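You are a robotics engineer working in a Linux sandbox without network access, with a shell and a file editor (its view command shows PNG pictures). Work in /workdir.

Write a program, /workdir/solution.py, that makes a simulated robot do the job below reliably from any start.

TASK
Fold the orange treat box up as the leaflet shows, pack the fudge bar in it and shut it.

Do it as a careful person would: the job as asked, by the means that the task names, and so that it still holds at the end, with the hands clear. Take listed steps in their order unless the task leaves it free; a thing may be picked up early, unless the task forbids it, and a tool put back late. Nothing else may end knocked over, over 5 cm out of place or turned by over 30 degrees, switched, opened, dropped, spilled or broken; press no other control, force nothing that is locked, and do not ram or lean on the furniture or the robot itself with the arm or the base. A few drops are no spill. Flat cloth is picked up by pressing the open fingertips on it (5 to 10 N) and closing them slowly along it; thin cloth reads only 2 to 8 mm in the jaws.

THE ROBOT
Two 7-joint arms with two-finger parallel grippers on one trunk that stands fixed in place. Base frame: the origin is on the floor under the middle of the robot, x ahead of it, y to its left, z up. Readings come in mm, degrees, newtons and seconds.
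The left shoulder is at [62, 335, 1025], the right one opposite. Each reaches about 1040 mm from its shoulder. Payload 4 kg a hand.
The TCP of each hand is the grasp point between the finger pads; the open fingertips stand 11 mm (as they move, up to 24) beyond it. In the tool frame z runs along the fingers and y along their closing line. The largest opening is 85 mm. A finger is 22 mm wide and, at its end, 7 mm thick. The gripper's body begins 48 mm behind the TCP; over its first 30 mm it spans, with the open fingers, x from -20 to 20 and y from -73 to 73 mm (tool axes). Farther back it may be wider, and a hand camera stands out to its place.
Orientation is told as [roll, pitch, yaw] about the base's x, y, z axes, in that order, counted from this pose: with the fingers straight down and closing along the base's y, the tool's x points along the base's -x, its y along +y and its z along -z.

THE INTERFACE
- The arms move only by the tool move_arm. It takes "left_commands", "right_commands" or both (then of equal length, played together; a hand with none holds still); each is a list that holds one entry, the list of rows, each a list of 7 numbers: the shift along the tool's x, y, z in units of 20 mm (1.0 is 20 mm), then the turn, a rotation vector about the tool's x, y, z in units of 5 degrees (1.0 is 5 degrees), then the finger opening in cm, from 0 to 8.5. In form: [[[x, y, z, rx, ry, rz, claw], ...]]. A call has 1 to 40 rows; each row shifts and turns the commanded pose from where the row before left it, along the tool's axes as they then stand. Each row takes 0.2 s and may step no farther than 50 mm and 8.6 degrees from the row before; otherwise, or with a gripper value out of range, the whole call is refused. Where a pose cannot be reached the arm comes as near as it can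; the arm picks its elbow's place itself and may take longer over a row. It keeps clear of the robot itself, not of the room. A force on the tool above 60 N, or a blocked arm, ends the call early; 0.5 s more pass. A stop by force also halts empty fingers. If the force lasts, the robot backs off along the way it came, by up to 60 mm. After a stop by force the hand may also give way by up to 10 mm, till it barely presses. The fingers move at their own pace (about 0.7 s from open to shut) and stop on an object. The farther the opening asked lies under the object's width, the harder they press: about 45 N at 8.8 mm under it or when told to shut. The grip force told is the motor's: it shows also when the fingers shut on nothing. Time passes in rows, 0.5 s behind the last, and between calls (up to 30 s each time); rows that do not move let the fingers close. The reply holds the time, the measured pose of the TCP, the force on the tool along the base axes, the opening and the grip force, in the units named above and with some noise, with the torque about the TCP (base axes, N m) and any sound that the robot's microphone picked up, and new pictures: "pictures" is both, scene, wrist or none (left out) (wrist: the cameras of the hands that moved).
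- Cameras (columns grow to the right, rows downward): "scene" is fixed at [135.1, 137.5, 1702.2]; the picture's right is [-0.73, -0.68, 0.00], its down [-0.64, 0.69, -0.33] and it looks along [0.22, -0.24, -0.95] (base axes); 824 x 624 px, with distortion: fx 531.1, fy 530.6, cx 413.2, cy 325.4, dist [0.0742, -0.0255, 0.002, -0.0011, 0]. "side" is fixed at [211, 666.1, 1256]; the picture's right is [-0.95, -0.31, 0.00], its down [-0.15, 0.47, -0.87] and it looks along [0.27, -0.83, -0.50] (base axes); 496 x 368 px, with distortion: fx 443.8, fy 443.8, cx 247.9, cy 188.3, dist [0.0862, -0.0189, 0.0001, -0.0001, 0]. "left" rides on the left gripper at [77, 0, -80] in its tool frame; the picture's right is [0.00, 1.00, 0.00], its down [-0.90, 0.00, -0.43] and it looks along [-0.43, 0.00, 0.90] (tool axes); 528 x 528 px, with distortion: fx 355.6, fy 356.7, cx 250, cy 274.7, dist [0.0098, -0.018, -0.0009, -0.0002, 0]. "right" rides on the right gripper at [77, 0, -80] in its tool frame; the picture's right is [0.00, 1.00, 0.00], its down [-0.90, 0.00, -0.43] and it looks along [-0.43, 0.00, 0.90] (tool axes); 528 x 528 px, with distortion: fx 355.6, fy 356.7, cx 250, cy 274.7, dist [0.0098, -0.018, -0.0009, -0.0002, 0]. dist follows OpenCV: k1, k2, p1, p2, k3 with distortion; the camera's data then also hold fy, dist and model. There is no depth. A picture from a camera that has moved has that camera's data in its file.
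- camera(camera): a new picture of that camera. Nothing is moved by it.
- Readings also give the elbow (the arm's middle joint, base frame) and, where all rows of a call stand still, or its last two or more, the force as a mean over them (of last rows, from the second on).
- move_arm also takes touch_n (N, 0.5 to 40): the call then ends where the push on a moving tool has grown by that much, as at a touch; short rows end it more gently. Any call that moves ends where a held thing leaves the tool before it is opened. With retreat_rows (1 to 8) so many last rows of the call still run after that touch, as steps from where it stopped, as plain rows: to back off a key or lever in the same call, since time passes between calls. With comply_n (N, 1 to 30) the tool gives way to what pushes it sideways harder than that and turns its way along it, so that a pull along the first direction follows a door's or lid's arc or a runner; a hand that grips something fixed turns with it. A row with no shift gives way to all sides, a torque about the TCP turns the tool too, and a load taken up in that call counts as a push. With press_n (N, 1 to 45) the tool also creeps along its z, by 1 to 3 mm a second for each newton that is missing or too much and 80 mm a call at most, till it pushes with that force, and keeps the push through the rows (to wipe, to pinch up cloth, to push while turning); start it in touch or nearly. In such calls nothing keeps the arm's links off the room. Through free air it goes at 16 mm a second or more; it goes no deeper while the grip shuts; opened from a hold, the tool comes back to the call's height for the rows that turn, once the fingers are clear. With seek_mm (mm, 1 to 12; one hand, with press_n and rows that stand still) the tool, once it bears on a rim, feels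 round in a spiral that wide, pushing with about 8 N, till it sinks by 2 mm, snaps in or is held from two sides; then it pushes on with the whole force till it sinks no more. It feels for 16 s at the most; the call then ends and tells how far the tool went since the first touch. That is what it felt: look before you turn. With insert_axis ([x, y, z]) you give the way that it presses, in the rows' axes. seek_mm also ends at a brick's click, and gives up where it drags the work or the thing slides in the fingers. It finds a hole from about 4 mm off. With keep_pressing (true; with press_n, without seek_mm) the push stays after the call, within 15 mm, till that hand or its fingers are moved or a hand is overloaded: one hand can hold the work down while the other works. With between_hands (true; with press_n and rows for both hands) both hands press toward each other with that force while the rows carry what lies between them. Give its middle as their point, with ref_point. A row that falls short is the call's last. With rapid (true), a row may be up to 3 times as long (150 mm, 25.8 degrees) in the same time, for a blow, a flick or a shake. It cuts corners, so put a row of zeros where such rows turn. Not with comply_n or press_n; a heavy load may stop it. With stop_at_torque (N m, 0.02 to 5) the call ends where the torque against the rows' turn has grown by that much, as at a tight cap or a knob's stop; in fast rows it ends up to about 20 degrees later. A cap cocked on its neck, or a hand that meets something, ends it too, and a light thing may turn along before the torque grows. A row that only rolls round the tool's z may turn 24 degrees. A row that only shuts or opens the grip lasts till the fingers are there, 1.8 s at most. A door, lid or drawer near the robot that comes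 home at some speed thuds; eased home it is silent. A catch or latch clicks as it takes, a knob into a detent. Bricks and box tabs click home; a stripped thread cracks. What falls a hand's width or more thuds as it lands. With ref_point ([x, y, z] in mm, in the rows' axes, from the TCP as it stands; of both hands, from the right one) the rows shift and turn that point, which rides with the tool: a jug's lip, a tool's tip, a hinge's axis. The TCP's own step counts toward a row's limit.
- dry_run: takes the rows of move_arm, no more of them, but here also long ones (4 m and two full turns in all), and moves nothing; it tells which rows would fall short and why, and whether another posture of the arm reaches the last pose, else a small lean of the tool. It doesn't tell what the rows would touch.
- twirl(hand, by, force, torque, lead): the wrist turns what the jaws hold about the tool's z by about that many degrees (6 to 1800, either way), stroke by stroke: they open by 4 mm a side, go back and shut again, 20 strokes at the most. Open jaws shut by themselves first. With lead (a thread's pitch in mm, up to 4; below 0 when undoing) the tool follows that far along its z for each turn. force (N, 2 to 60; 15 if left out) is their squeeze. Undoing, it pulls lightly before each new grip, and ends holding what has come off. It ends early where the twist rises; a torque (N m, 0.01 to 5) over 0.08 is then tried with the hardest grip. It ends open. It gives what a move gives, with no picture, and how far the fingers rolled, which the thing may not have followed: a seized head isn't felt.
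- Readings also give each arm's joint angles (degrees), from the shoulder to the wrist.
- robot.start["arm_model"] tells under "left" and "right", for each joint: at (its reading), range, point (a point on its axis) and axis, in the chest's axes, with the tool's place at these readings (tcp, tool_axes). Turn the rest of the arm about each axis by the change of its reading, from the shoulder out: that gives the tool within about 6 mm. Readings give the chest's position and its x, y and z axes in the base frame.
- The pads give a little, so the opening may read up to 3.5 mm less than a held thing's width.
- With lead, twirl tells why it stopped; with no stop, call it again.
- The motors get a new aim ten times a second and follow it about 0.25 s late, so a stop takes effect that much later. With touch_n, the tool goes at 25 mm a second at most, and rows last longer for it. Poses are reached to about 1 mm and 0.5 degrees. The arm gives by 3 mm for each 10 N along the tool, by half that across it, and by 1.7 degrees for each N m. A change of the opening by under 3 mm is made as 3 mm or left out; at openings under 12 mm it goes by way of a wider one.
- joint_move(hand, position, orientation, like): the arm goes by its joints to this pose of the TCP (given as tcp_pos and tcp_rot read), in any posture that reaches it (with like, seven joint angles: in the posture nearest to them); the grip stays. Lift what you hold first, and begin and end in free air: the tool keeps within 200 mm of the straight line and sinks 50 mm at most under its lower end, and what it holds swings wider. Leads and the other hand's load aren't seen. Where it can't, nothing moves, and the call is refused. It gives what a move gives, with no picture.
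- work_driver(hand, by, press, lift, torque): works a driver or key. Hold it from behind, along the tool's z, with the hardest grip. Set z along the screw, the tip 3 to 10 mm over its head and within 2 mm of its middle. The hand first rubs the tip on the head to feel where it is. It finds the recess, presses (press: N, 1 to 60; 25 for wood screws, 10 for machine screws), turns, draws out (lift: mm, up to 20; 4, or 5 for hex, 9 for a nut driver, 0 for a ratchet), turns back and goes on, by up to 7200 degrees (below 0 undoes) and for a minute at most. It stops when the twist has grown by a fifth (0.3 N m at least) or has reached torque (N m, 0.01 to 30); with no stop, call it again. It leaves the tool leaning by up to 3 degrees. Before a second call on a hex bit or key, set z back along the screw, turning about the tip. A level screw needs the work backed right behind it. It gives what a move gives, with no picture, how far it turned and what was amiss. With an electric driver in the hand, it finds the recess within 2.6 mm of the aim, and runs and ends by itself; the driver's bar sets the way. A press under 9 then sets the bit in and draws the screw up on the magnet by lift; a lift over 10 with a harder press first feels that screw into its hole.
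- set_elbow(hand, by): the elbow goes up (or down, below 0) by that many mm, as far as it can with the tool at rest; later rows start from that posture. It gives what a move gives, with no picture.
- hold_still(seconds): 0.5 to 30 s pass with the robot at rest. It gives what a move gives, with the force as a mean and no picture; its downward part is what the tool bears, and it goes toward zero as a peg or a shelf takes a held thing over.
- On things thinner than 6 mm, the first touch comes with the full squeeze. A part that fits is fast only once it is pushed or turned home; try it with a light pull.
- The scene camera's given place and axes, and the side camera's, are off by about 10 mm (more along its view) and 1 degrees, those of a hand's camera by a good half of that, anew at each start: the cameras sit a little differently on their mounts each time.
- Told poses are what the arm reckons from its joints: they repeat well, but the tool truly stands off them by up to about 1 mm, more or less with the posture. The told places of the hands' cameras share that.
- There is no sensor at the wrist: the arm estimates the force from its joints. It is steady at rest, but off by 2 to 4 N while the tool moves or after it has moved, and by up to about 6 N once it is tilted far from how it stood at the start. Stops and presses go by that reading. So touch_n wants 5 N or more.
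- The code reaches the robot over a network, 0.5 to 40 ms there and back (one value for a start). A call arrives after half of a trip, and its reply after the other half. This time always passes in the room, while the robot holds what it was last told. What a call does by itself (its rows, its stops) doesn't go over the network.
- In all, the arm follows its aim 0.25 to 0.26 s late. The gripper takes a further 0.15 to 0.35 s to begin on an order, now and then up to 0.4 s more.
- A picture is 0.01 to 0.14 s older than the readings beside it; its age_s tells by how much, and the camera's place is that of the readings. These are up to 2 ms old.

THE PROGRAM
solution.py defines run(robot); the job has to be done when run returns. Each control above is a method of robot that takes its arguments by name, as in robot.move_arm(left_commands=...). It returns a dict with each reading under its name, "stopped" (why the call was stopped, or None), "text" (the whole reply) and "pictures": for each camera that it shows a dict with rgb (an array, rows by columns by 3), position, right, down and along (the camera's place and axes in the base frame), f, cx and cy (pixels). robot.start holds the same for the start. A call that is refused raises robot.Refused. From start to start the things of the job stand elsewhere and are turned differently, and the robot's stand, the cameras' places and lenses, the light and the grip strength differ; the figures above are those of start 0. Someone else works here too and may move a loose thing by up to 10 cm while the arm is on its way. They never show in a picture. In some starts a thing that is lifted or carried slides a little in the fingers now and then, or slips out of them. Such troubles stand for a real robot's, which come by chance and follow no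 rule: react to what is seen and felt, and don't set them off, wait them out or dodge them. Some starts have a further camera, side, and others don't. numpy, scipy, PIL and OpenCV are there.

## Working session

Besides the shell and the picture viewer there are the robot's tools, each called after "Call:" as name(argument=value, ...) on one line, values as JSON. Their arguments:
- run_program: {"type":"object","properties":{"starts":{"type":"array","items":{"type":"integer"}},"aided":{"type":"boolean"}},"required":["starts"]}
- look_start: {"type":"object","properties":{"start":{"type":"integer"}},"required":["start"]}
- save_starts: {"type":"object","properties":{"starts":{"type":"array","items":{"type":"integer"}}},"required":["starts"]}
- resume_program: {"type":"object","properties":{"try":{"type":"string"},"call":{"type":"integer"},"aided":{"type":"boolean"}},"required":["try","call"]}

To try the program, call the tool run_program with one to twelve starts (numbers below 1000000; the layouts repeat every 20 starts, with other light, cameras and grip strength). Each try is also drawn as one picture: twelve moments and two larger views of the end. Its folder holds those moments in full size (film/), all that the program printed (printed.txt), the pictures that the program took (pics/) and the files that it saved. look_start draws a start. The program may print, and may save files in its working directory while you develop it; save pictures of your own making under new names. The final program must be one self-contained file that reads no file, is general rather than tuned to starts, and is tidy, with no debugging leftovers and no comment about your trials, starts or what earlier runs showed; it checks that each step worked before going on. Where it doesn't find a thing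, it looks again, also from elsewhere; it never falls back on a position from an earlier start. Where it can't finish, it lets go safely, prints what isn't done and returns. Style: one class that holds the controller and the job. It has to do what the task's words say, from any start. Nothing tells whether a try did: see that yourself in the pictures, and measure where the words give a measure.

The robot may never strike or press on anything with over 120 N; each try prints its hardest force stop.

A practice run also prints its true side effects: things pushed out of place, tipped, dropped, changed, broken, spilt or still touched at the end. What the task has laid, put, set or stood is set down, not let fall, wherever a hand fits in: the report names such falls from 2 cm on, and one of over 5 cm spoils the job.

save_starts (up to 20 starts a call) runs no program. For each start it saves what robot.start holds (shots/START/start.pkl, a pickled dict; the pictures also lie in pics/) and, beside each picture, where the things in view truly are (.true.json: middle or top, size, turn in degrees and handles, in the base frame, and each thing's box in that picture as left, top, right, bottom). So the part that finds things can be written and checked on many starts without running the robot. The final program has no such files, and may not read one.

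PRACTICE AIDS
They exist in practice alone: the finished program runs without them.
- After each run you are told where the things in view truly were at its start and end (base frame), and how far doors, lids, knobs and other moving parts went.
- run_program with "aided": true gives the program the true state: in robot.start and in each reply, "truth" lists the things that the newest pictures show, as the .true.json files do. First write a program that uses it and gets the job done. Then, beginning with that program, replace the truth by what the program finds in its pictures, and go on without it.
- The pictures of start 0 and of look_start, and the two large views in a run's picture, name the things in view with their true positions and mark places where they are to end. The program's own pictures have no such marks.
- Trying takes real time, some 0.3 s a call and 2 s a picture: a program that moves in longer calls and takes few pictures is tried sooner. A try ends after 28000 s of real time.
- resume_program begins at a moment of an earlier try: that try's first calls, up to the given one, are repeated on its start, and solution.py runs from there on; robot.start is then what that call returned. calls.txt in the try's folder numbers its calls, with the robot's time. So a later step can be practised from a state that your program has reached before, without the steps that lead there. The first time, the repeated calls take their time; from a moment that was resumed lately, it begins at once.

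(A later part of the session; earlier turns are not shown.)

Call:
run_program(starts=[0,3,4,5,6,7], aided=true)

```text
start 0: the program ran to its end; ended at 836 s after 337 calls; force stops 0; side effects: none; picture: runs/051_start0/film.png
truly, at the start (base frame, mm): orange treat box middle [315.0, -154.0, 741.0], turned -102.0 degrees; fudge bar middle [336.0, 173.0, 751.0], turned -146.0 degrees; orange treat box inside top [318.0, -155.0, 743.0], turned -102.0 degrees; orange treat box right lid wing middle [445.0, -279.0, 741.0], turned to 0.0 degrees (shut 90.0, open 0.0); orange treat box tuck flap middle [534.0, -202.0, 741.0], turned to -0.0 degrees (shut 90.0, open 0.0); orange treat box right back ear middle [366.0, -275.0, 741.0], turned to 0.0 degrees (shut 90.0, open 0.0); orange treat box lid middle [464.0, -187.0, 741.0], turned to -0.0 degrees (shut 90.0, open 0.0); box leaflet middle [751.0, -116.0, 873.0], turned -96.0 degrees; orange treat box left lid wing middle [485.0, -94.0, 741.0], turned to 0.0 degrees (shut 90.0, open 0.0); orange treat box left back ear middle [411.0, -65.0, 741.0], turned to 0.0 degrees (shut 90.0, open 0.0); orange treat box right inner wall middle [279.0, -319.0, 741.0], turned to 0.0 degrees (shut 90.0, open 0.0); orange treat box right wall top middle [285.0, -292.0, 741.0], turned to 0.0 degrees (shut 90.0, open 0.0); orange treat box back wall middle [390.0, -171.0, 741.0], turned to -0.0 degrees (shut 90.0, open 0.0); orange treat box left inner wall middle [350.0, 10.0, 741.0], turned to 0.0 degrees (shut 90.0, open 0.0); orange treat box right outer wall middle [291.0, -265.0, 741.0], turned to -0.0 degrees (shut 90.0, open 0.0); orange treat box left wall top middle [344.0, -17.0, 741.0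], turned to 0.0 degrees (shut 90.0, open 0.0)
truly, at the end (base frame, mm): orange treat box middle [491.0, 1.0, 741.0], turned -91.0 degrees; fudge bar middle [333.0, 180.0, 751.0], turned -180.0 degrees; orange treat box inside top [495.0, 1.0, 743.0], turned -91.0 degrees; orange treat box tuck flap middle [546.0, 0.0, 913.0], turned to 1.2 degrees (shut 90.0, open 0.0); orange treat box right lid wing middle [542.0, -94.0, 843.0], turned to 0.2 degrees (shut 90.0, open 0.0); orange treat box left lid wing middle [546.0, 95.0, 843.0], turned to 0.1 degrees (shut 90.0, open 0.0); orange treat box left inner wall middle [494.0, 130.0, 797.0], turned to 18.5 degrees (shut 90.0, open 0.0); orange treat box lid middle [545.0, 0.0, 841.0], turned to -1.3 degrees (shut 90.0, open 0.0); orange treat box right wall top middle [489.0, -84.0, 790.0], turned to 92.5 degrees (shut 90.0, open 0.0); orange treat box left wall top middle [494.0, 133.0, 770.0], turned to 48.5 degrees (shut 90.0, open 0.0); orange treat box right outer wall middle [489.0, -87.0, 766.0], turned to 89.4 degrees (shut 90.0, open 0.0); orange treat box right inner wall middle [489.0, -80.0, 766.0], turned to 86.6 degrees (shut 90.0, open 0.0); orange treat box left front ear middle [463.0, 87.0, 764.0], turned to 89.1 degrees (shut 90.0, open 0.0); orange treat box right front ear middle [460.0, -83.0, 764.0], turned to 89.5 degrees (shut 90.0, open 0.0); orange treat box right back ear middle [519.0, -84.0, 765.0], turned to 89.4 degrees (shut 90.0, open 0.0); orange treat box left back ear middle [523.0, 88.0, 765.0], turned to 83.7 degrees (shut 90.0, open 0.0)
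truly, parts that move: orange treat box right lid wing turns from 90 (shut) to 0 (open) degrees: 0 at the start, 0 to 0.2 on the way, 0.2 at the end; orange treat box tuck flap turns from 90 (shut) to 0 (open) degrees: -0 at the start, -0 to 2.6 on the way, 1.2 at the end; orange treat box right back ear turns from 90 (shut) to 0 (open) degrees: 0 at the start, -1.1 to 160.4 on the way, 89.4 at the end; orange treat box lid turns from 90 (shut) to 0 (open) degrees: -0 at the start, -1.4 to 11.2 on the way, -1.3 at the end; orange treat box left lid wing turns from 90 (shut) to 0 (open) degrees: 0 at the start, 0 to 0.1 on the way, 0.1 at the end; orange treat box left back ear turns from 90 (shut) to 0 (open) degrees: 0 at the start, -1.4 to 163.5 on the way, 83.7 at the end; orange treat box right inner wall turns from 90 (shut) to 0 (open) degrees: 0 at the start, 0 to 107.2 on the way, 86.6 at the end; orange treat box right wall top turns from 90 (shut) to 0 (open) degrees: 0 at the start, -3 to 96.9 on the way, 92.5 at the end
Not done: locking the right wall and what follows it (it has not worked in 5 tries).

start 3: the program ran to its end; ended at 1080 s after 427 calls; force stops 0; side effects: none; picture: runs/051_start3/film.png
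truly, at the start (base frame, mm): orange treat box middle [341.0, -127.0, 741.0], turned -80.0 degrees; fudge bar middle [342.0, 154.0, 751.0], turned 25.0 degrees; orange treat box inside top [345.0, -126.0, 743.0], turned -80.0 degrees; orange treat box left lid wing middle [476.0, -7.0, 741.0], turned to 0.0 degrees (shut 90.0, open 0.0); orange treat box left back ear middle [397.0, -8.0, 741.0], turned to 0.0 degrees (shut 90.0, open 0.0); orange treat box left inner wall middle [312.0, 39.0, 741.0], turned to 0.0 degrees (shut 90.0, open 0.0); orange treat box right inner wall middle [370.0, -293.0, 741.0], turned to 0.0 degrees (shut 90.0, open 0.0); orange treat box tuck flap middle [562.0, -89.0, 741.0], turned to -0.0 degrees (shut 90.0, open 0.0); orange treat box right back ear middle [434.0, -220.0, 741.0], turned to 0.0 degrees (shut 90.0, open 0.0); orange treat box right wall top middle [365.0, -266.0, 741.0], turned to 0.0 degrees (shut 90.0, open 0.0); orange treat box left wall top middle [316.0, 12.0, 741.0], turned to 0.0 degrees (shut 90.0, open 0.0); orange treat box lid middle [491.0, -101.0, 741.0], turned to -0.0 degrees (shut 90.0, open 0.0); orange treat box right outer wall middle [360.0, -238.0, 741.0], turned to -0.0 degrees (shut 90.0, open 0.0); orange treat box left outer wall middle [321.0, -15.0, 741.0], turned to -0.0 degrees (shut 90.0, open 0.0); orange treat box right lid wing middle [508.0, -194.0, 741.0], turned to 0.0 degrees (shut 90.0, open 0.0); orange treat box back wall middle [417.0, -114.0, 741.0], turned to -0.0 degrees (shut 90.0, open 0.0)
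truly, at the end (base frame, mm): orange treat box middle [577.0, 6.0, 741.0], turned -89.0 degrees; fudge bar middle [555.0, 4.0, 754.0], turned -89.0 degrees; orange treat box inside top [581.0, 6.0, 743.0], turned -89.0 degrees; orange treat box back wall middle [629.0, 6.0, 766.0], turned to 91.1 degrees (shut 90.0, open 0.0); orange treat box lid middle [578.0, 6.0, 788.0], turned to 91.5 degrees (shut 90.0, open 0.0); orange treat box left wall top middle [576.0, 91.0, 790.0], turned to 91.7 degrees (shut 90.0, open 0.0); orange treat box right wall top middle [578.0, -80.0, 791.0], turned to 84.7 degrees (shut 90.0, open 0.0); orange treat box left back ear middle [605.0, 91.0, 764.0], turned to 89.4 degrees (shut 90.0, open 0.0); orange treat box left lid wing middle [576.0, 83.0, 771.0], turned to 88.6 degrees (shut 90.0, open 0.0); orange treat box right back ear middle [607.0, -79.0, 764.0], turned to 89.5 degrees (shut 90.0, open 0.0); orange treat box right lid wing middle [578.0, -72.0, 771.0], turned to 88.6 degrees (shut 90.0, open 0.0); orange treat box left inner wall middle [576.0, 87.0, 766.0], turned to 87.4 degrees (shut 90.0, open 0.0); orange treat box right inner wall middle [578.0, -76.0, 767.0], turned to 94.4 degrees (shut 90.0, open 0.0); orange treat box left outer wall middle [576.0, 94.0, 766.0], turned to 89.4 degrees (shut 90.0, open 0.0); orange treat box right outer wall middle [578.0, -83.0, 766.0], turned to 89.4 degrees (shut 90.0, open 0.0); orange treat box tuck flap middle [527.0, 5.0, 765.0], turned to 87.9 degrees (shut 90.0, open 0.0)
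truly, parts that move: orange treat box left lid wing turns from 90 (shut) to 0 (open) degrees: 0 at the start, -0.5 to 94.7 on the way, 88.6 at the end; orange treat box left back ear turns from 90 (shut) to 0 (open) degrees: 0 at the start, -1.2 to 165.9 on the way, 89.4 at the end; orange treat box left inner wall turns from 90 (shut) to 0 (open) degrees: 0 at the start, 0 to 109.2 on the way, 87.4 at the end; orange treat box right inner wall turns from 90 (shut) to 0 (open) degrees: 0 at the start, 0 to 110.3 on the way, 94.4 at the end; orange treat box tuck flap turns from 90 (shut) to 0 (open) degrees: -0 at the start, -0 to 110.3 on the way, 87.9 at the end; orange treat box right back ear turns from 90 (shut) to 0 (open) degrees: 0 at the start, -1 to 162.6 on the way, 89.5 at the end; orange treat box right wall top turns from 90 (shut) to 0 (open) degrees: 0 at the start, -2.5 to 85.8 on the way, 84.7 at the end; orange treat box left wall top turns from 90 (shut) to 0 (open) degrees: 0 at the start, -2.9 to 93.5 on the way, 91.7 at the end
While shutting the lid: a pose is out of reach.
Not done: shutting the lid and what follows it (a pose is out of reach).

start 4: the program ran to its end; ended at 958 s after 373 calls; force stops 0; side effects: none; picture: runs/051_start4/film.png
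truly, at the start (base frame, mm): orange treat box middle [529.0, -191.0, 741.0], turned 23.0 degrees; fudge bar middle [330.0, 88.0, 751.0], turned -55.0 degrees; orange treat box inside top [528.0, -187.0, 743.0], turned 23.0 degrees; orange treat box left front ear middle [459.0, -302.0, 741.0], turned to -0.0 degrees (shut 90.0, open 0.0); orange treat box tuck flap middle [443.0, 16.0, 741.0], turned to -0.0 degrees (shut 90.0, open 0.0); orange treat box front wall middle [559.0, -261.0, 741.0], turned to 0.0 degrees (shut 90.0, open 0.0); orange treat box lid middle [470.0, -50.0, 741.0], turned to -0.0 degrees (shut 90.0, open 0.0); orange treat box right lid wing middle [557.0, -12.0, 741.0], turned to 0.0 degrees (shut 90.0, open 0.0); orange treat box left outer wall middle [425.0, -234.0, 741.0], turned to 0.0 degrees (shut 90.0, open 0.0); orange treat box left wall top middle [399.0, -245.0, 741.0], turned to 0.0 degrees (shut 90.0, open 0.0); orange treat box left inner wall middle [374.0, -256.0, 741.0], turned to 0.0 degrees (shut 90.0, open 0.0); orange treat box left lid wing middle [383.0, -85.0, 741.0], turned to 0.0 degrees (shut 90.0, open 0.0); orange treat box back wall middle [499.0, -119.0, 741.0], turned to -0.0 degrees (shut 90.0, open 0.0); orange treat box right back ear middle [599.0, -79.0, 741.0], turned to 0.0 degrees (shut 90.0, open 0.0); orange treat box right front ear middle [658.0, -219.0, 741.0], turned to -0.0 degrees (shut 90.0, open 0.0); orange treat box left back ear middle [401.0, -162.0, 741.0], turned to 0.0 degrees (shut 90.0, open 0.0)
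truly, at the end (base frame, mm): orange treat box middle [531.0, 7.0, 741.0], turned -87.0 degrees; fudge bar middle [507.0, 5.0, 754.0], turned -87.0 degrees; orange treat box inside top [535.0, 7.0, 743.0], turned -87.0 degrees; orange treat box back wall middle [583.0, 9.0, 766.0], turned to 91.1 degrees (shut 90.0, open 0.0); orange treat box lid middle [532.0, 7.0, 788.0], turned to 91.5 degrees (shut 90.0, open 0.0); orange treat box left wall top middle [527.0, 92.0, 791.0], turned to 88.4 degrees (shut 90.0, open 0.0); orange treat box left back ear middle [557.0, 93.0, 764.0], turned to 89.4 degrees (shut 90.0, open 0.0); orange treat box left lid wing middle [528.0, 84.0, 771.0], turned to 88.6 degrees (shut 90.0, open 0.0); orange treat box left inner wall middle [527.0, 88.0, 767.0], turned to 90.7 degrees (shut 90.0, open 0.0); orange treat box left outer wall middle [527.0, 95.0, 766.0], turned to 89.4 degrees (shut 90.0, open 0.0); orange treat box right wall top middle [536.0, -78.0, 790.0], turned to 92.3 degrees (shut 90.0, open 0.0); orange treat box right back ear middle [565.0, -77.0, 764.0], turned to 89.5 degrees (shut 90.0, open 0.0); orange treat box right lid wing middle [536.0, -71.0, 771.0], turned to 88.6 degrees (shut 90.0, open 0.0); orange treat box right inner wall middle [535.0, -75.0, 766.0], turned to 86.9 degrees (shut 90.0, open 0.0); orange treat box left front ear middle [497.0, 90.0, 765.0], turned to 89.4 degrees (shut 90.0, open 0.0); orange treat box right outer wall middle [536.0, -82.0, 766.0], turned to 89.4 degrees (shut 90.0, open 0.0)
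truly, parts that move: orange treat box left front ear turns from 90 (shut) to 0 (open) degrees: -0 at the start, -5.7 to 172 on the way, 89.4 at the end; orange treat box tuck flap turns from 90 (shut) to 0 (open) degrees: -0 at the start, -0 to 108.5 on the way, 87.9 at the end; orange treat box front wall turns from 90 (shut) to 0 (open) degrees: 0 at the start, 0 to 138.2 on the way, 89.4 at the end; orange treat box lid turns from 90 (shut) to 0 (open) degrees: -0 at the start, -1.3 to 91.5 on the way, 91.5 at the end; orange treat box right lid wing turns from 90 (shut) to 0 (open) degrees: 0 at the start, 0 to 94.5 on the way, 88.6 at the end; orange treat box left outer wall turns from 90 (shut) to 0 (open) degrees: 0 at the start, -0.1 to 90.6 on the way, 89.4 at the end; orange treat box left wall top turns from 90 (shut) to 0 (open) degrees: 0 at the start, -3.2 to 89.8 on the way, 88.4 at the end; orange treat box left inner wall turns from 90 (shut) to 0 (open) degrees: 0 at the start, 0 to 110.8 on the way, 90.7 at the end
The box is folded, packed and shut.

start 5: the program ran to its end; ended at 1137 s after 440 calls; force stops 1, the hardest at 62 N; side effects: none; picture: runs/051_start5/film.png
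truly, at the start (base frame, mm): orange treat box middle [442.0, -63.0, 741.0], turned 150.0 degrees; fudge bar middle [441.0, 186.0, 751.0], turned -56.0 degrees; orange treat box inside top [440.0, -66.0, 743.0], turned 150.0 degrees; orange treat box left lid wing middle [449.0, -243.0, 741.0], turned to 0.0 degrees (shut 90.0, open 0.0); orange treat box left back ear middle [498.0, -182.0, 741.0], turned to 0.0 degrees (shut 90.0, open 0.0); orange treat box right front ear middle [386.0, 56.0, 741.0], turned to -0.0 degrees (shut 90.0, open 0.0); orange treat box lid middle [367.0, -196.0, 741.0], turned to -0.0 degrees (shut 90.0, open 0.0); orange treat box left wall top middle [565.0, -133.0, 741.0], turned to 0.0 degrees (shut 90.0, open 0.0); orange treat box left outer wall middle [541.0, -119.0, 741.0], turned to -0.0 degrees (shut 90.0, open 0.0); orange treat box back wall middle [404.0, -130.0, 741.0], turned to -0.0 degrees (shut 90.0, open 0.0); orange treat box left inner wall middle [589.0, -146.0, 741.0], turned to 0.0 degrees (shut 90.0, open 0.0); orange treat box front wall middle [480.0, 4.0, 741.0], turned to 0.0 degrees (shut 90.0, open 0.0); orange treat box tuck flap middle [331.0, -258.0, 741.0], turned to -0.0 degrees (shut 90.0, open 0.0); orange pumpkin t-shirt middle [545.0, 510.0, 742.0], its own corners (two of the hem, then the upper outer ends) [[332.0, 650.0, 742.0], [348.0, 349.0, 742.0], [658.0, 285.0, 743.0], [634.0, 745.0, 743.0]], the middle of its top edge [725.0, 520.0, 742.0], 100% lying open; orange treat box left front ear middle [573.0, -50.0, 741.0], turned to -0.0 degrees (shut 90.0, open 0.0); orange treat box right outer wall middle [344.0, -7.0, 741.0], turned to -0.0 degrees (shut 90.0, open 0.0)
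truly, at the end (base frame, mm): orange treat box middle [598.0, 47.0, 741.0], turned -80.0 degrees; fudge bar middle [576.0, 45.0, 754.0], turned -80.0 degrees; orange treat box inside top [602.0, 48.0, 743.0], turned -80.0 degrees; orange treat box lid middle [599.0, 47.0, 788.0], turned to 91.2 degrees (shut 90.0, open 0.0); orange treat box back wall middle [649.0, 56.0, 766.0], turned to 91.3 degrees (shut 90.0, open 0.0); orange treat box right wall top middle [613.0, -37.0, 791.0], turned to 86.3 degrees (shut 90.0, open 0.0); orange treat box left wall top middle [584.0, 131.0, 791.0], turned to 88.5 degrees (shut 90.0, open 0.0); orange treat box right lid wing middle [611.0, -29.0, 771.0], turned to 88.6 degrees (shut 90.0, open 0.0); orange treat box left lid wing middle [585.0, 123.0, 771.0], turned to 88.6 degrees (shut 90.0, open 0.0); orange treat box right back ear middle [642.0, -32.0, 764.0], turned to 89.5 degrees (shut 90.0, open 0.0); orange treat box left back ear middle [613.0, 136.0, 764.0], turned to 89.5 degrees (shut 90.0, open 0.0); orange treat box right inner wall middle [612.0, -33.0, 767.0], turned to 92.9 degrees (shut 90.0, open 0.0); orange treat box left inner wall middle [584.0, 127.0, 767.0], turned to 90.7 degrees (shut 90.0, open 0.0); orange treat box right outer wall middle [613.0, -40.0, 766.0], turned to 89.4 degrees (shut 90.0, open 0.0); orange treat box tuck flap middle [549.0, 39.0, 765.0], turned to 88.3 degrees (shut 90.0, open 0.0); orange treat box left outer wall middle [583.0, 134.0, 766.0], turned to 89.4 degrees (shut 90.0, open 0.0)
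truly, parts that move: orange treat box left lid wing turns from 90 (shut) to 0 (open) degrees: 0 at the start, -0.1 to 95.4 on the way, 88.6 at the end; orange treat box left back ear turns from 90 (shut) to 0 (open) degrees: 0 at the start, -1.3 to 165.2 on the way, 89.5 at the end; orange treat box right front ear turns from 90 (shut) to 0 (open) degrees: -0 at the start, -4.2 to 172 on the way, 89.4 at the end; orange treat box lid turns from 90 (shut) to 0 (open) degrees: -0 at the start, -1.2 to 91.5 on the way, 91.2 at the end; orange treat box left wall top turns from 90 (shut) to 0 (open) degrees: 0 at the start, -2.1 to 91.5 on the way, 88.5 at the end; orange treat box left outer wall turns from 90 (shut) to 0 (open) degrees: -0 at the start, -0.1 to 90.5 on the way, 89.4 at the end; orange treat box back wall turns from 90 (shut) to 0 (open) degrees: -0 at the start, -0 to 135.4 on the way, 91.3 at the end; orange treat box left inner wall turns from 90 (shut) to 0 (open) degrees: 0 at the start, 0 to 108.1 on the way, 90.7 at the end
While shutting the lid: the tuck flap has landed on the front wall.
While shutting the lid: stopped in row 9 (left hand): the force on the tool passed its limit at 62 N (the readings are from after the stop); the commanded pose is now the measured one.
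While shutting the lid: a pose is out of reach.
Not done: shutting the lid and what follows it (a pose is out of reach).

start 6: the program ran to its end; ended at 1050 s after 404 calls; force stops 0; side effects: none; picture: runs/051_start6/film.png
truly, at the start (base frame, mm): orange treat box middle [465.0, -168.0, 741.0], turned 22.0 degrees; fudge bar middle [415.0, 212.0, 751.0], turned 29.0 degrees; orange treat box inside top [463.0, -164.0, 743.0], turned 22.0 degrees; orange treat box front wall middle [494.0, -239.0, 741.0], turned to 0.0 degrees (shut 90.0, open 0.0); orange treat box left front ear middle [394.0, -279.0, 741.0], turned to -0.0 degrees (shut 90.0, open 0.0); orange treat box left outer wall middle [360.0, -211.0, 741.0], turned to -0.0 degrees (shut 90.0, open 0.0); orange treat box left wall top middle [335.0, -221.0, 741.0], turned to 0.0 degrees (shut 90.0, open 0.0); orange treat box tuck flap middle [380.0, 40.0, 741.0], turned to -0.0 degrees (shut 90.0, open 0.0); orange treat box left inner wall middle [309.0, -232.0, 741.0], turned to 0.0 degrees (shut 90.0, open 0.0); orange treat box right front ear middle [593.0, -197.0, 741.0], turned to -0.0 degrees (shut 90.0, open 0.0); orange treat box right lid wing middle [494.0, 10.0, 741.0], turned to 0.0 degrees (shut 90.0, open 0.0); orange treat box left back ear middle [337.0, -139.0, 741.0], turned to 0.0 degrees (shut 90.0, open 0.0); orange treat box lid middle [407.0, -27.0, 741.0], turned to -0.0 degrees (shut 90.0, open 0.0); orange treat box back wall middle [435.0, -96.0, 741.0], turned to -0.0 degrees (shut 90.0, open 0.0); orange treat box right outer wall middle [569.0, -125.0, 741.0], turned to -0.0 degrees (shut 90.0, open 0.0); orange treat box right wall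 top middle [595.0, -114.0, 741.0], turned to 0.0 degrees (shut 90.0, open 0.0)
truly, at the end (base frame, mm): orange treat box middle [576.0, 9.0, 741.0], turned -83.0 degrees; fudge bar middle [552.0, 7.0, 754.0], turned -83.0 degrees; orange treat box inside top [580.0, 10.0, 743.0], turned -83.0 degrees; orange treat box lid middle [576.0, 9.0, 788.0], turned to 91.2 degrees (shut 90.0, open 0.0); orange treat box back wall middle [627.0, 16.0, 766.0], turned to 91.4 degrees (shut 90.0, open 0.0); orange treat box right wall top middle [586.0, -75.0, 791.0], turned to 88.8 degrees (shut 90.0, open 0.0); orange treat box left wall top middle [566.0, 94.0, 791.0], turned to 87.0 degrees (shut 90.0, open 0.0); orange treat box right lid wing middle [585.0, -67.0, 771.0], turned to 88.6 degrees (shut 90.0, open 0.0); orange treat box left lid wing middle [567.0, 86.0, 771.0], turned to 88.6 degrees (shut 90.0, open 0.0); orange treat box right back ear middle [615.0, -72.0, 764.0], turned to 89.5 degrees (shut 90.0, open 0.0); orange treat box left back ear middle [595.0, 97.0, 764.0], turned to 89.5 degrees (shut 90.0, open 0.0); orange treat box right inner wall middle [586.0, -71.0, 767.0], turned to 90.4 degrees (shut 90.0, open 0.0); orange treat box left inner wall middle [566.0, 90.0, 767.0], turned to 92.2 degrees (shut 90.0, open 0.0); orange treat box right outer wall middle [587.0, -79.0, 766.0], turned to 89.4 degrees (shut 90.0, open 0.0); orange treat box left outer wall middle [565.0, 97.0, 766.0], turned to 89.4 degrees (shut 90.0, open 0.0); orange treat box tuck flap middle [526.0, 3.0, 765.0], turned to 88.3 degrees (shut 90.0, open 0.0)
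truly, parts that move: orange treat box front wall turns from 90 (shut) to 0 (open) degrees: 0 at the start, 0 to 137.1 on the way, 89.1 at the end; orange treat box left front ear turns from 90 (shut) to 0 (open) degrees: -0 at the start, -4 to 172 on the way, 89.4 at the end; orange treat box left outer wall turns from 90 (shut) to 0 (open) degrees: -0 at the start, -0.1 to 90.6 on the way, 89.4 at the end; orange treat box left wall top turns from 90 (shut) to 0 (open) degrees: 0 at the start, -3.2 to 88.3 on the way, 87 at the end; orange treat box tuck flap turns from 90 (shut) to 0 (open) degrees: -0 at the start, -0 to 109.8 on the way, 88.3 at the end; orange treat box left inner wall turns from 90 (shut) to 0 (open) degrees: 0 at the start, 0 to 111.4 on the way, 92.2 at the end; orange treat box right front ear turns from 90 (shut) to 0 (open) degrees: -0 at the start, -4 to 172 on the way, 89.4 at the end; orange treat box right lid wing turns from 90 (shut) to 0 (open) degrees: 0 at the start, 0 to 94.2 on the way, 88.6 at the end
While shutting the lid: the tuck flap has landed on the front wall.
While shutting the lid: a pose is out of reach.
Not done: shutting the lid and what follows it (a pose is out of reach).

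start 7: the program ran to its end; ended at 905 s after 359 calls; force stops 1, the hardest at 63 N; side effects: none; picture: runs/051_start7/film.png
truly, at the start (base frame, mm): orange treat box middle [414.0, -85.0, 741.0], turned -133.0 degrees; fudge bar middle [373.0, 108.0, 751.0], turned 106.0 degrees; orange treat box inside top [417.0, -88.0, 743.0], turned -133.0 degrees; orange treat box lid middle [527.0, -188.0, 741.0], turned to -0.0 degrees (shut 90.0, open 0.0); orange treat box right lid wing middle [463.0, -259.0, 741.0], turned to 0.0 degrees (shut 90.0, open 0.0); orange treat box tuck flap middle [579.0, -237.0, 741.0], turned to -0.0 degrees (shut 90.0, open 0.0); orange treat box back wall middle [471.0, -137.0, 741.0], turned to -0.0 degrees (shut 90.0, open 0.0); orange treat box left front ear middle [431.0, 45.0, 741.0], turned to -0.0 degrees (shut 90.0, open 0.0); orange treat box right back ear middle [397.0, -215.0, 741.0], turned to 0.0 degrees (shut 90.0, open 0.0); orange treat box left inner wall middle [528.0, 39.0, 741.0], turned to 0.0 degrees (shut 90.0, open 0.0); orange treat box left wall top middle [509.0, 19.0, 741.0], turned to 0.0 degrees (shut 90.0, open 0.0); orange treat box left outer wall middle [491.0, -2.0, 741.0], turned to -0.0 degrees (shut 90.0, open 0.0); orange treat box left lid wing middle [591.0, -119.0, 741.0], turned to 0.0 degrees (shut 90.0, open 0.0); orange treat box right outer wall middle [338.0, -168.0, 741.0], turned to -0.0 degrees (shut 90.0, open 0.0); orange treat box left back ear middle [543.0, -57.0, 741.0], turned to 0.0 degrees (shut 90.0, open 0.0); orange treat box front wall middle [358.0, -33.0, 741.0], turned to 0.0 degrees (shut 90.0, open 0.0)
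truly, at the end (base frame, mm): orange treat box middle [426.0, -109.0, 787.0], turned -65.0 degrees; fudge bar middle [332.0, 187.0, 751.0], turned 91.0 degrees; orange treat box inside top [429.0, -108.0, 784.0], turned -65.0 degrees; orange treat box right front ear middle [468.0, -185.0, 836.0], turned to 85.6 degrees (shut 90.0, open 0.0); orange treat box left front ear middle [391.0, -22.0, 837.0], turned to 68.3 degrees (shut 90.0, open 0.0); orange treat box left inner wall middle [424.0, 25.0, 818.0], turned to 21.0 degrees (shut 90.0, open 0.0); orange treat box front wall middle [416.0, -114.0, 851.0], turned to 68.6 degrees (shut 90.0, open 0.0); orange treat box left wall top middle [402.0, 18.0, 805.0], turned to 37.4 degrees (shut 90.0, open 0.0); orange treat box right inner wall middle [511.0, -179.0, 815.0], turned to 78.4 degrees (shut 90.0, open 0.0); orange treat box right wall top middle [509.0, -203.0, 808.0], turned to 24.3 degrees (shut 90.0, open 0.0); orange treat box left outer wall middle [394.0, -6.0, 795.0], turned to 41.5 degrees (shut 90.0, open 0.0); orange treat box right outer wall middle [485.0, -197.0, 797.0], turned to 50.8 degrees (shut 90.0, open 0.0); orange treat box left back ear middle [434.0, -8.0, 764.0], turned to 80.1 degrees (shut 90.0, open 0.0); orange treat box right back ear middle [508.0, -169.0, 764.0], turned to 80.1 degrees (shut 90.0, open 0.0); orange treat box left lid wing middle [502.0, 30.0, 742.0], turned to -0.1 degrees (shut 90.0, open 0.0); orange treat box back wall middle [472.0, -88.0, 742.0], turned to 60.4 degrees (shut 90.0, open 0.0)
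truly, parts that move: orange treat box lid turns from 90 (shut) to 0 (open) degrees: -0 at the start, -1.4 to 11 on the way, -0.4 at the end; orange treat box right lid wing turns from 90 (shut) to 0 (open) degrees: 0 at the start, -1.9 to 0.2 on the way, -1.4 at the end; orange treat box tuck flap turns from 90 (shut) to 0 (open) degrees: -0 at the start, -0 to 2.7 on the way, 1.2 at the end; orange treat box back wall turns from 90 (shut) to 0 (open) degrees: -0 at the start, -0 to 135.2 on the way, 60.4 at the end; orange treat box left front ear turns from 90 (shut) to 0 (open) degrees: -0 at the start, -5 to 172 on the way, 68.3 at the end; orange treat box right back ear turns from 90 (shut) to 0 (open) degrees: 0 at the start, -0.9 to 159.4 on the way, 80.1 at the end; orange treat box left inner wall turns from 90 (shut) to 0 (open) degrees: 0 at the start, 0 to 102.4 on the way, 21 at the end; orange treat box left wall top turns from 90 (shut) to 0 (open) degrees: 0 at the start, -2.5 to 92.4 on the way, 37.4 at the end
While locking the right wall: stopped in row 11 (right hand): the force on the tool passed its limit at 63 N (the readings are from after the stop); the commanded pose is now the measured one.
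While sliding the box: a pose is out of reach.
While sliding the box: the box is not where it was seen.
Not done: sliding the box and what follows it (it has not worked in 5 tries).
```

```bash
cd /workdir; ls; wc -l src/*.py dev/*.py
```

```text
__pycache__
dev
pics
runs
shots
solution.py
src
start0
   184 src/a_geom.py
   162 src/b_vis.py
   302 src/c_ctl.py
   560 src/d_ops.py
    82 dev/e.py
    67 dev/e_022.py
    43 dev/e_026.py
    57 dev/e_028.py
    58 dev/e_030.py
    61 dev/e_034.py
    63 dev/e_035.py
    82 dev/e_041.py
    58 dev/e_walls.py
   108 dev/hook.py
    23 dev/kin.py
    25 dev/lib0.py
    70 dev/lib1.py
   105 dev/lib2.py
    29 dev/mock.py
    58 dev/mock2.py
    11 dev/mont.py
    31 dev/off.py
     8 dev/res.py
    13 dev/t1.py
     6 dev/t2.py
    25 dev/t3.py
     7 dev/t4.py
    12 dev/t5.py
    10 dev/t6.py
     7 dev/t7.py
    11 dev/t8.py
     3 dev/t9.py
    20 dev/top.py
    14 dev/vis.py
     7 dev/x.py
  2382 total
```

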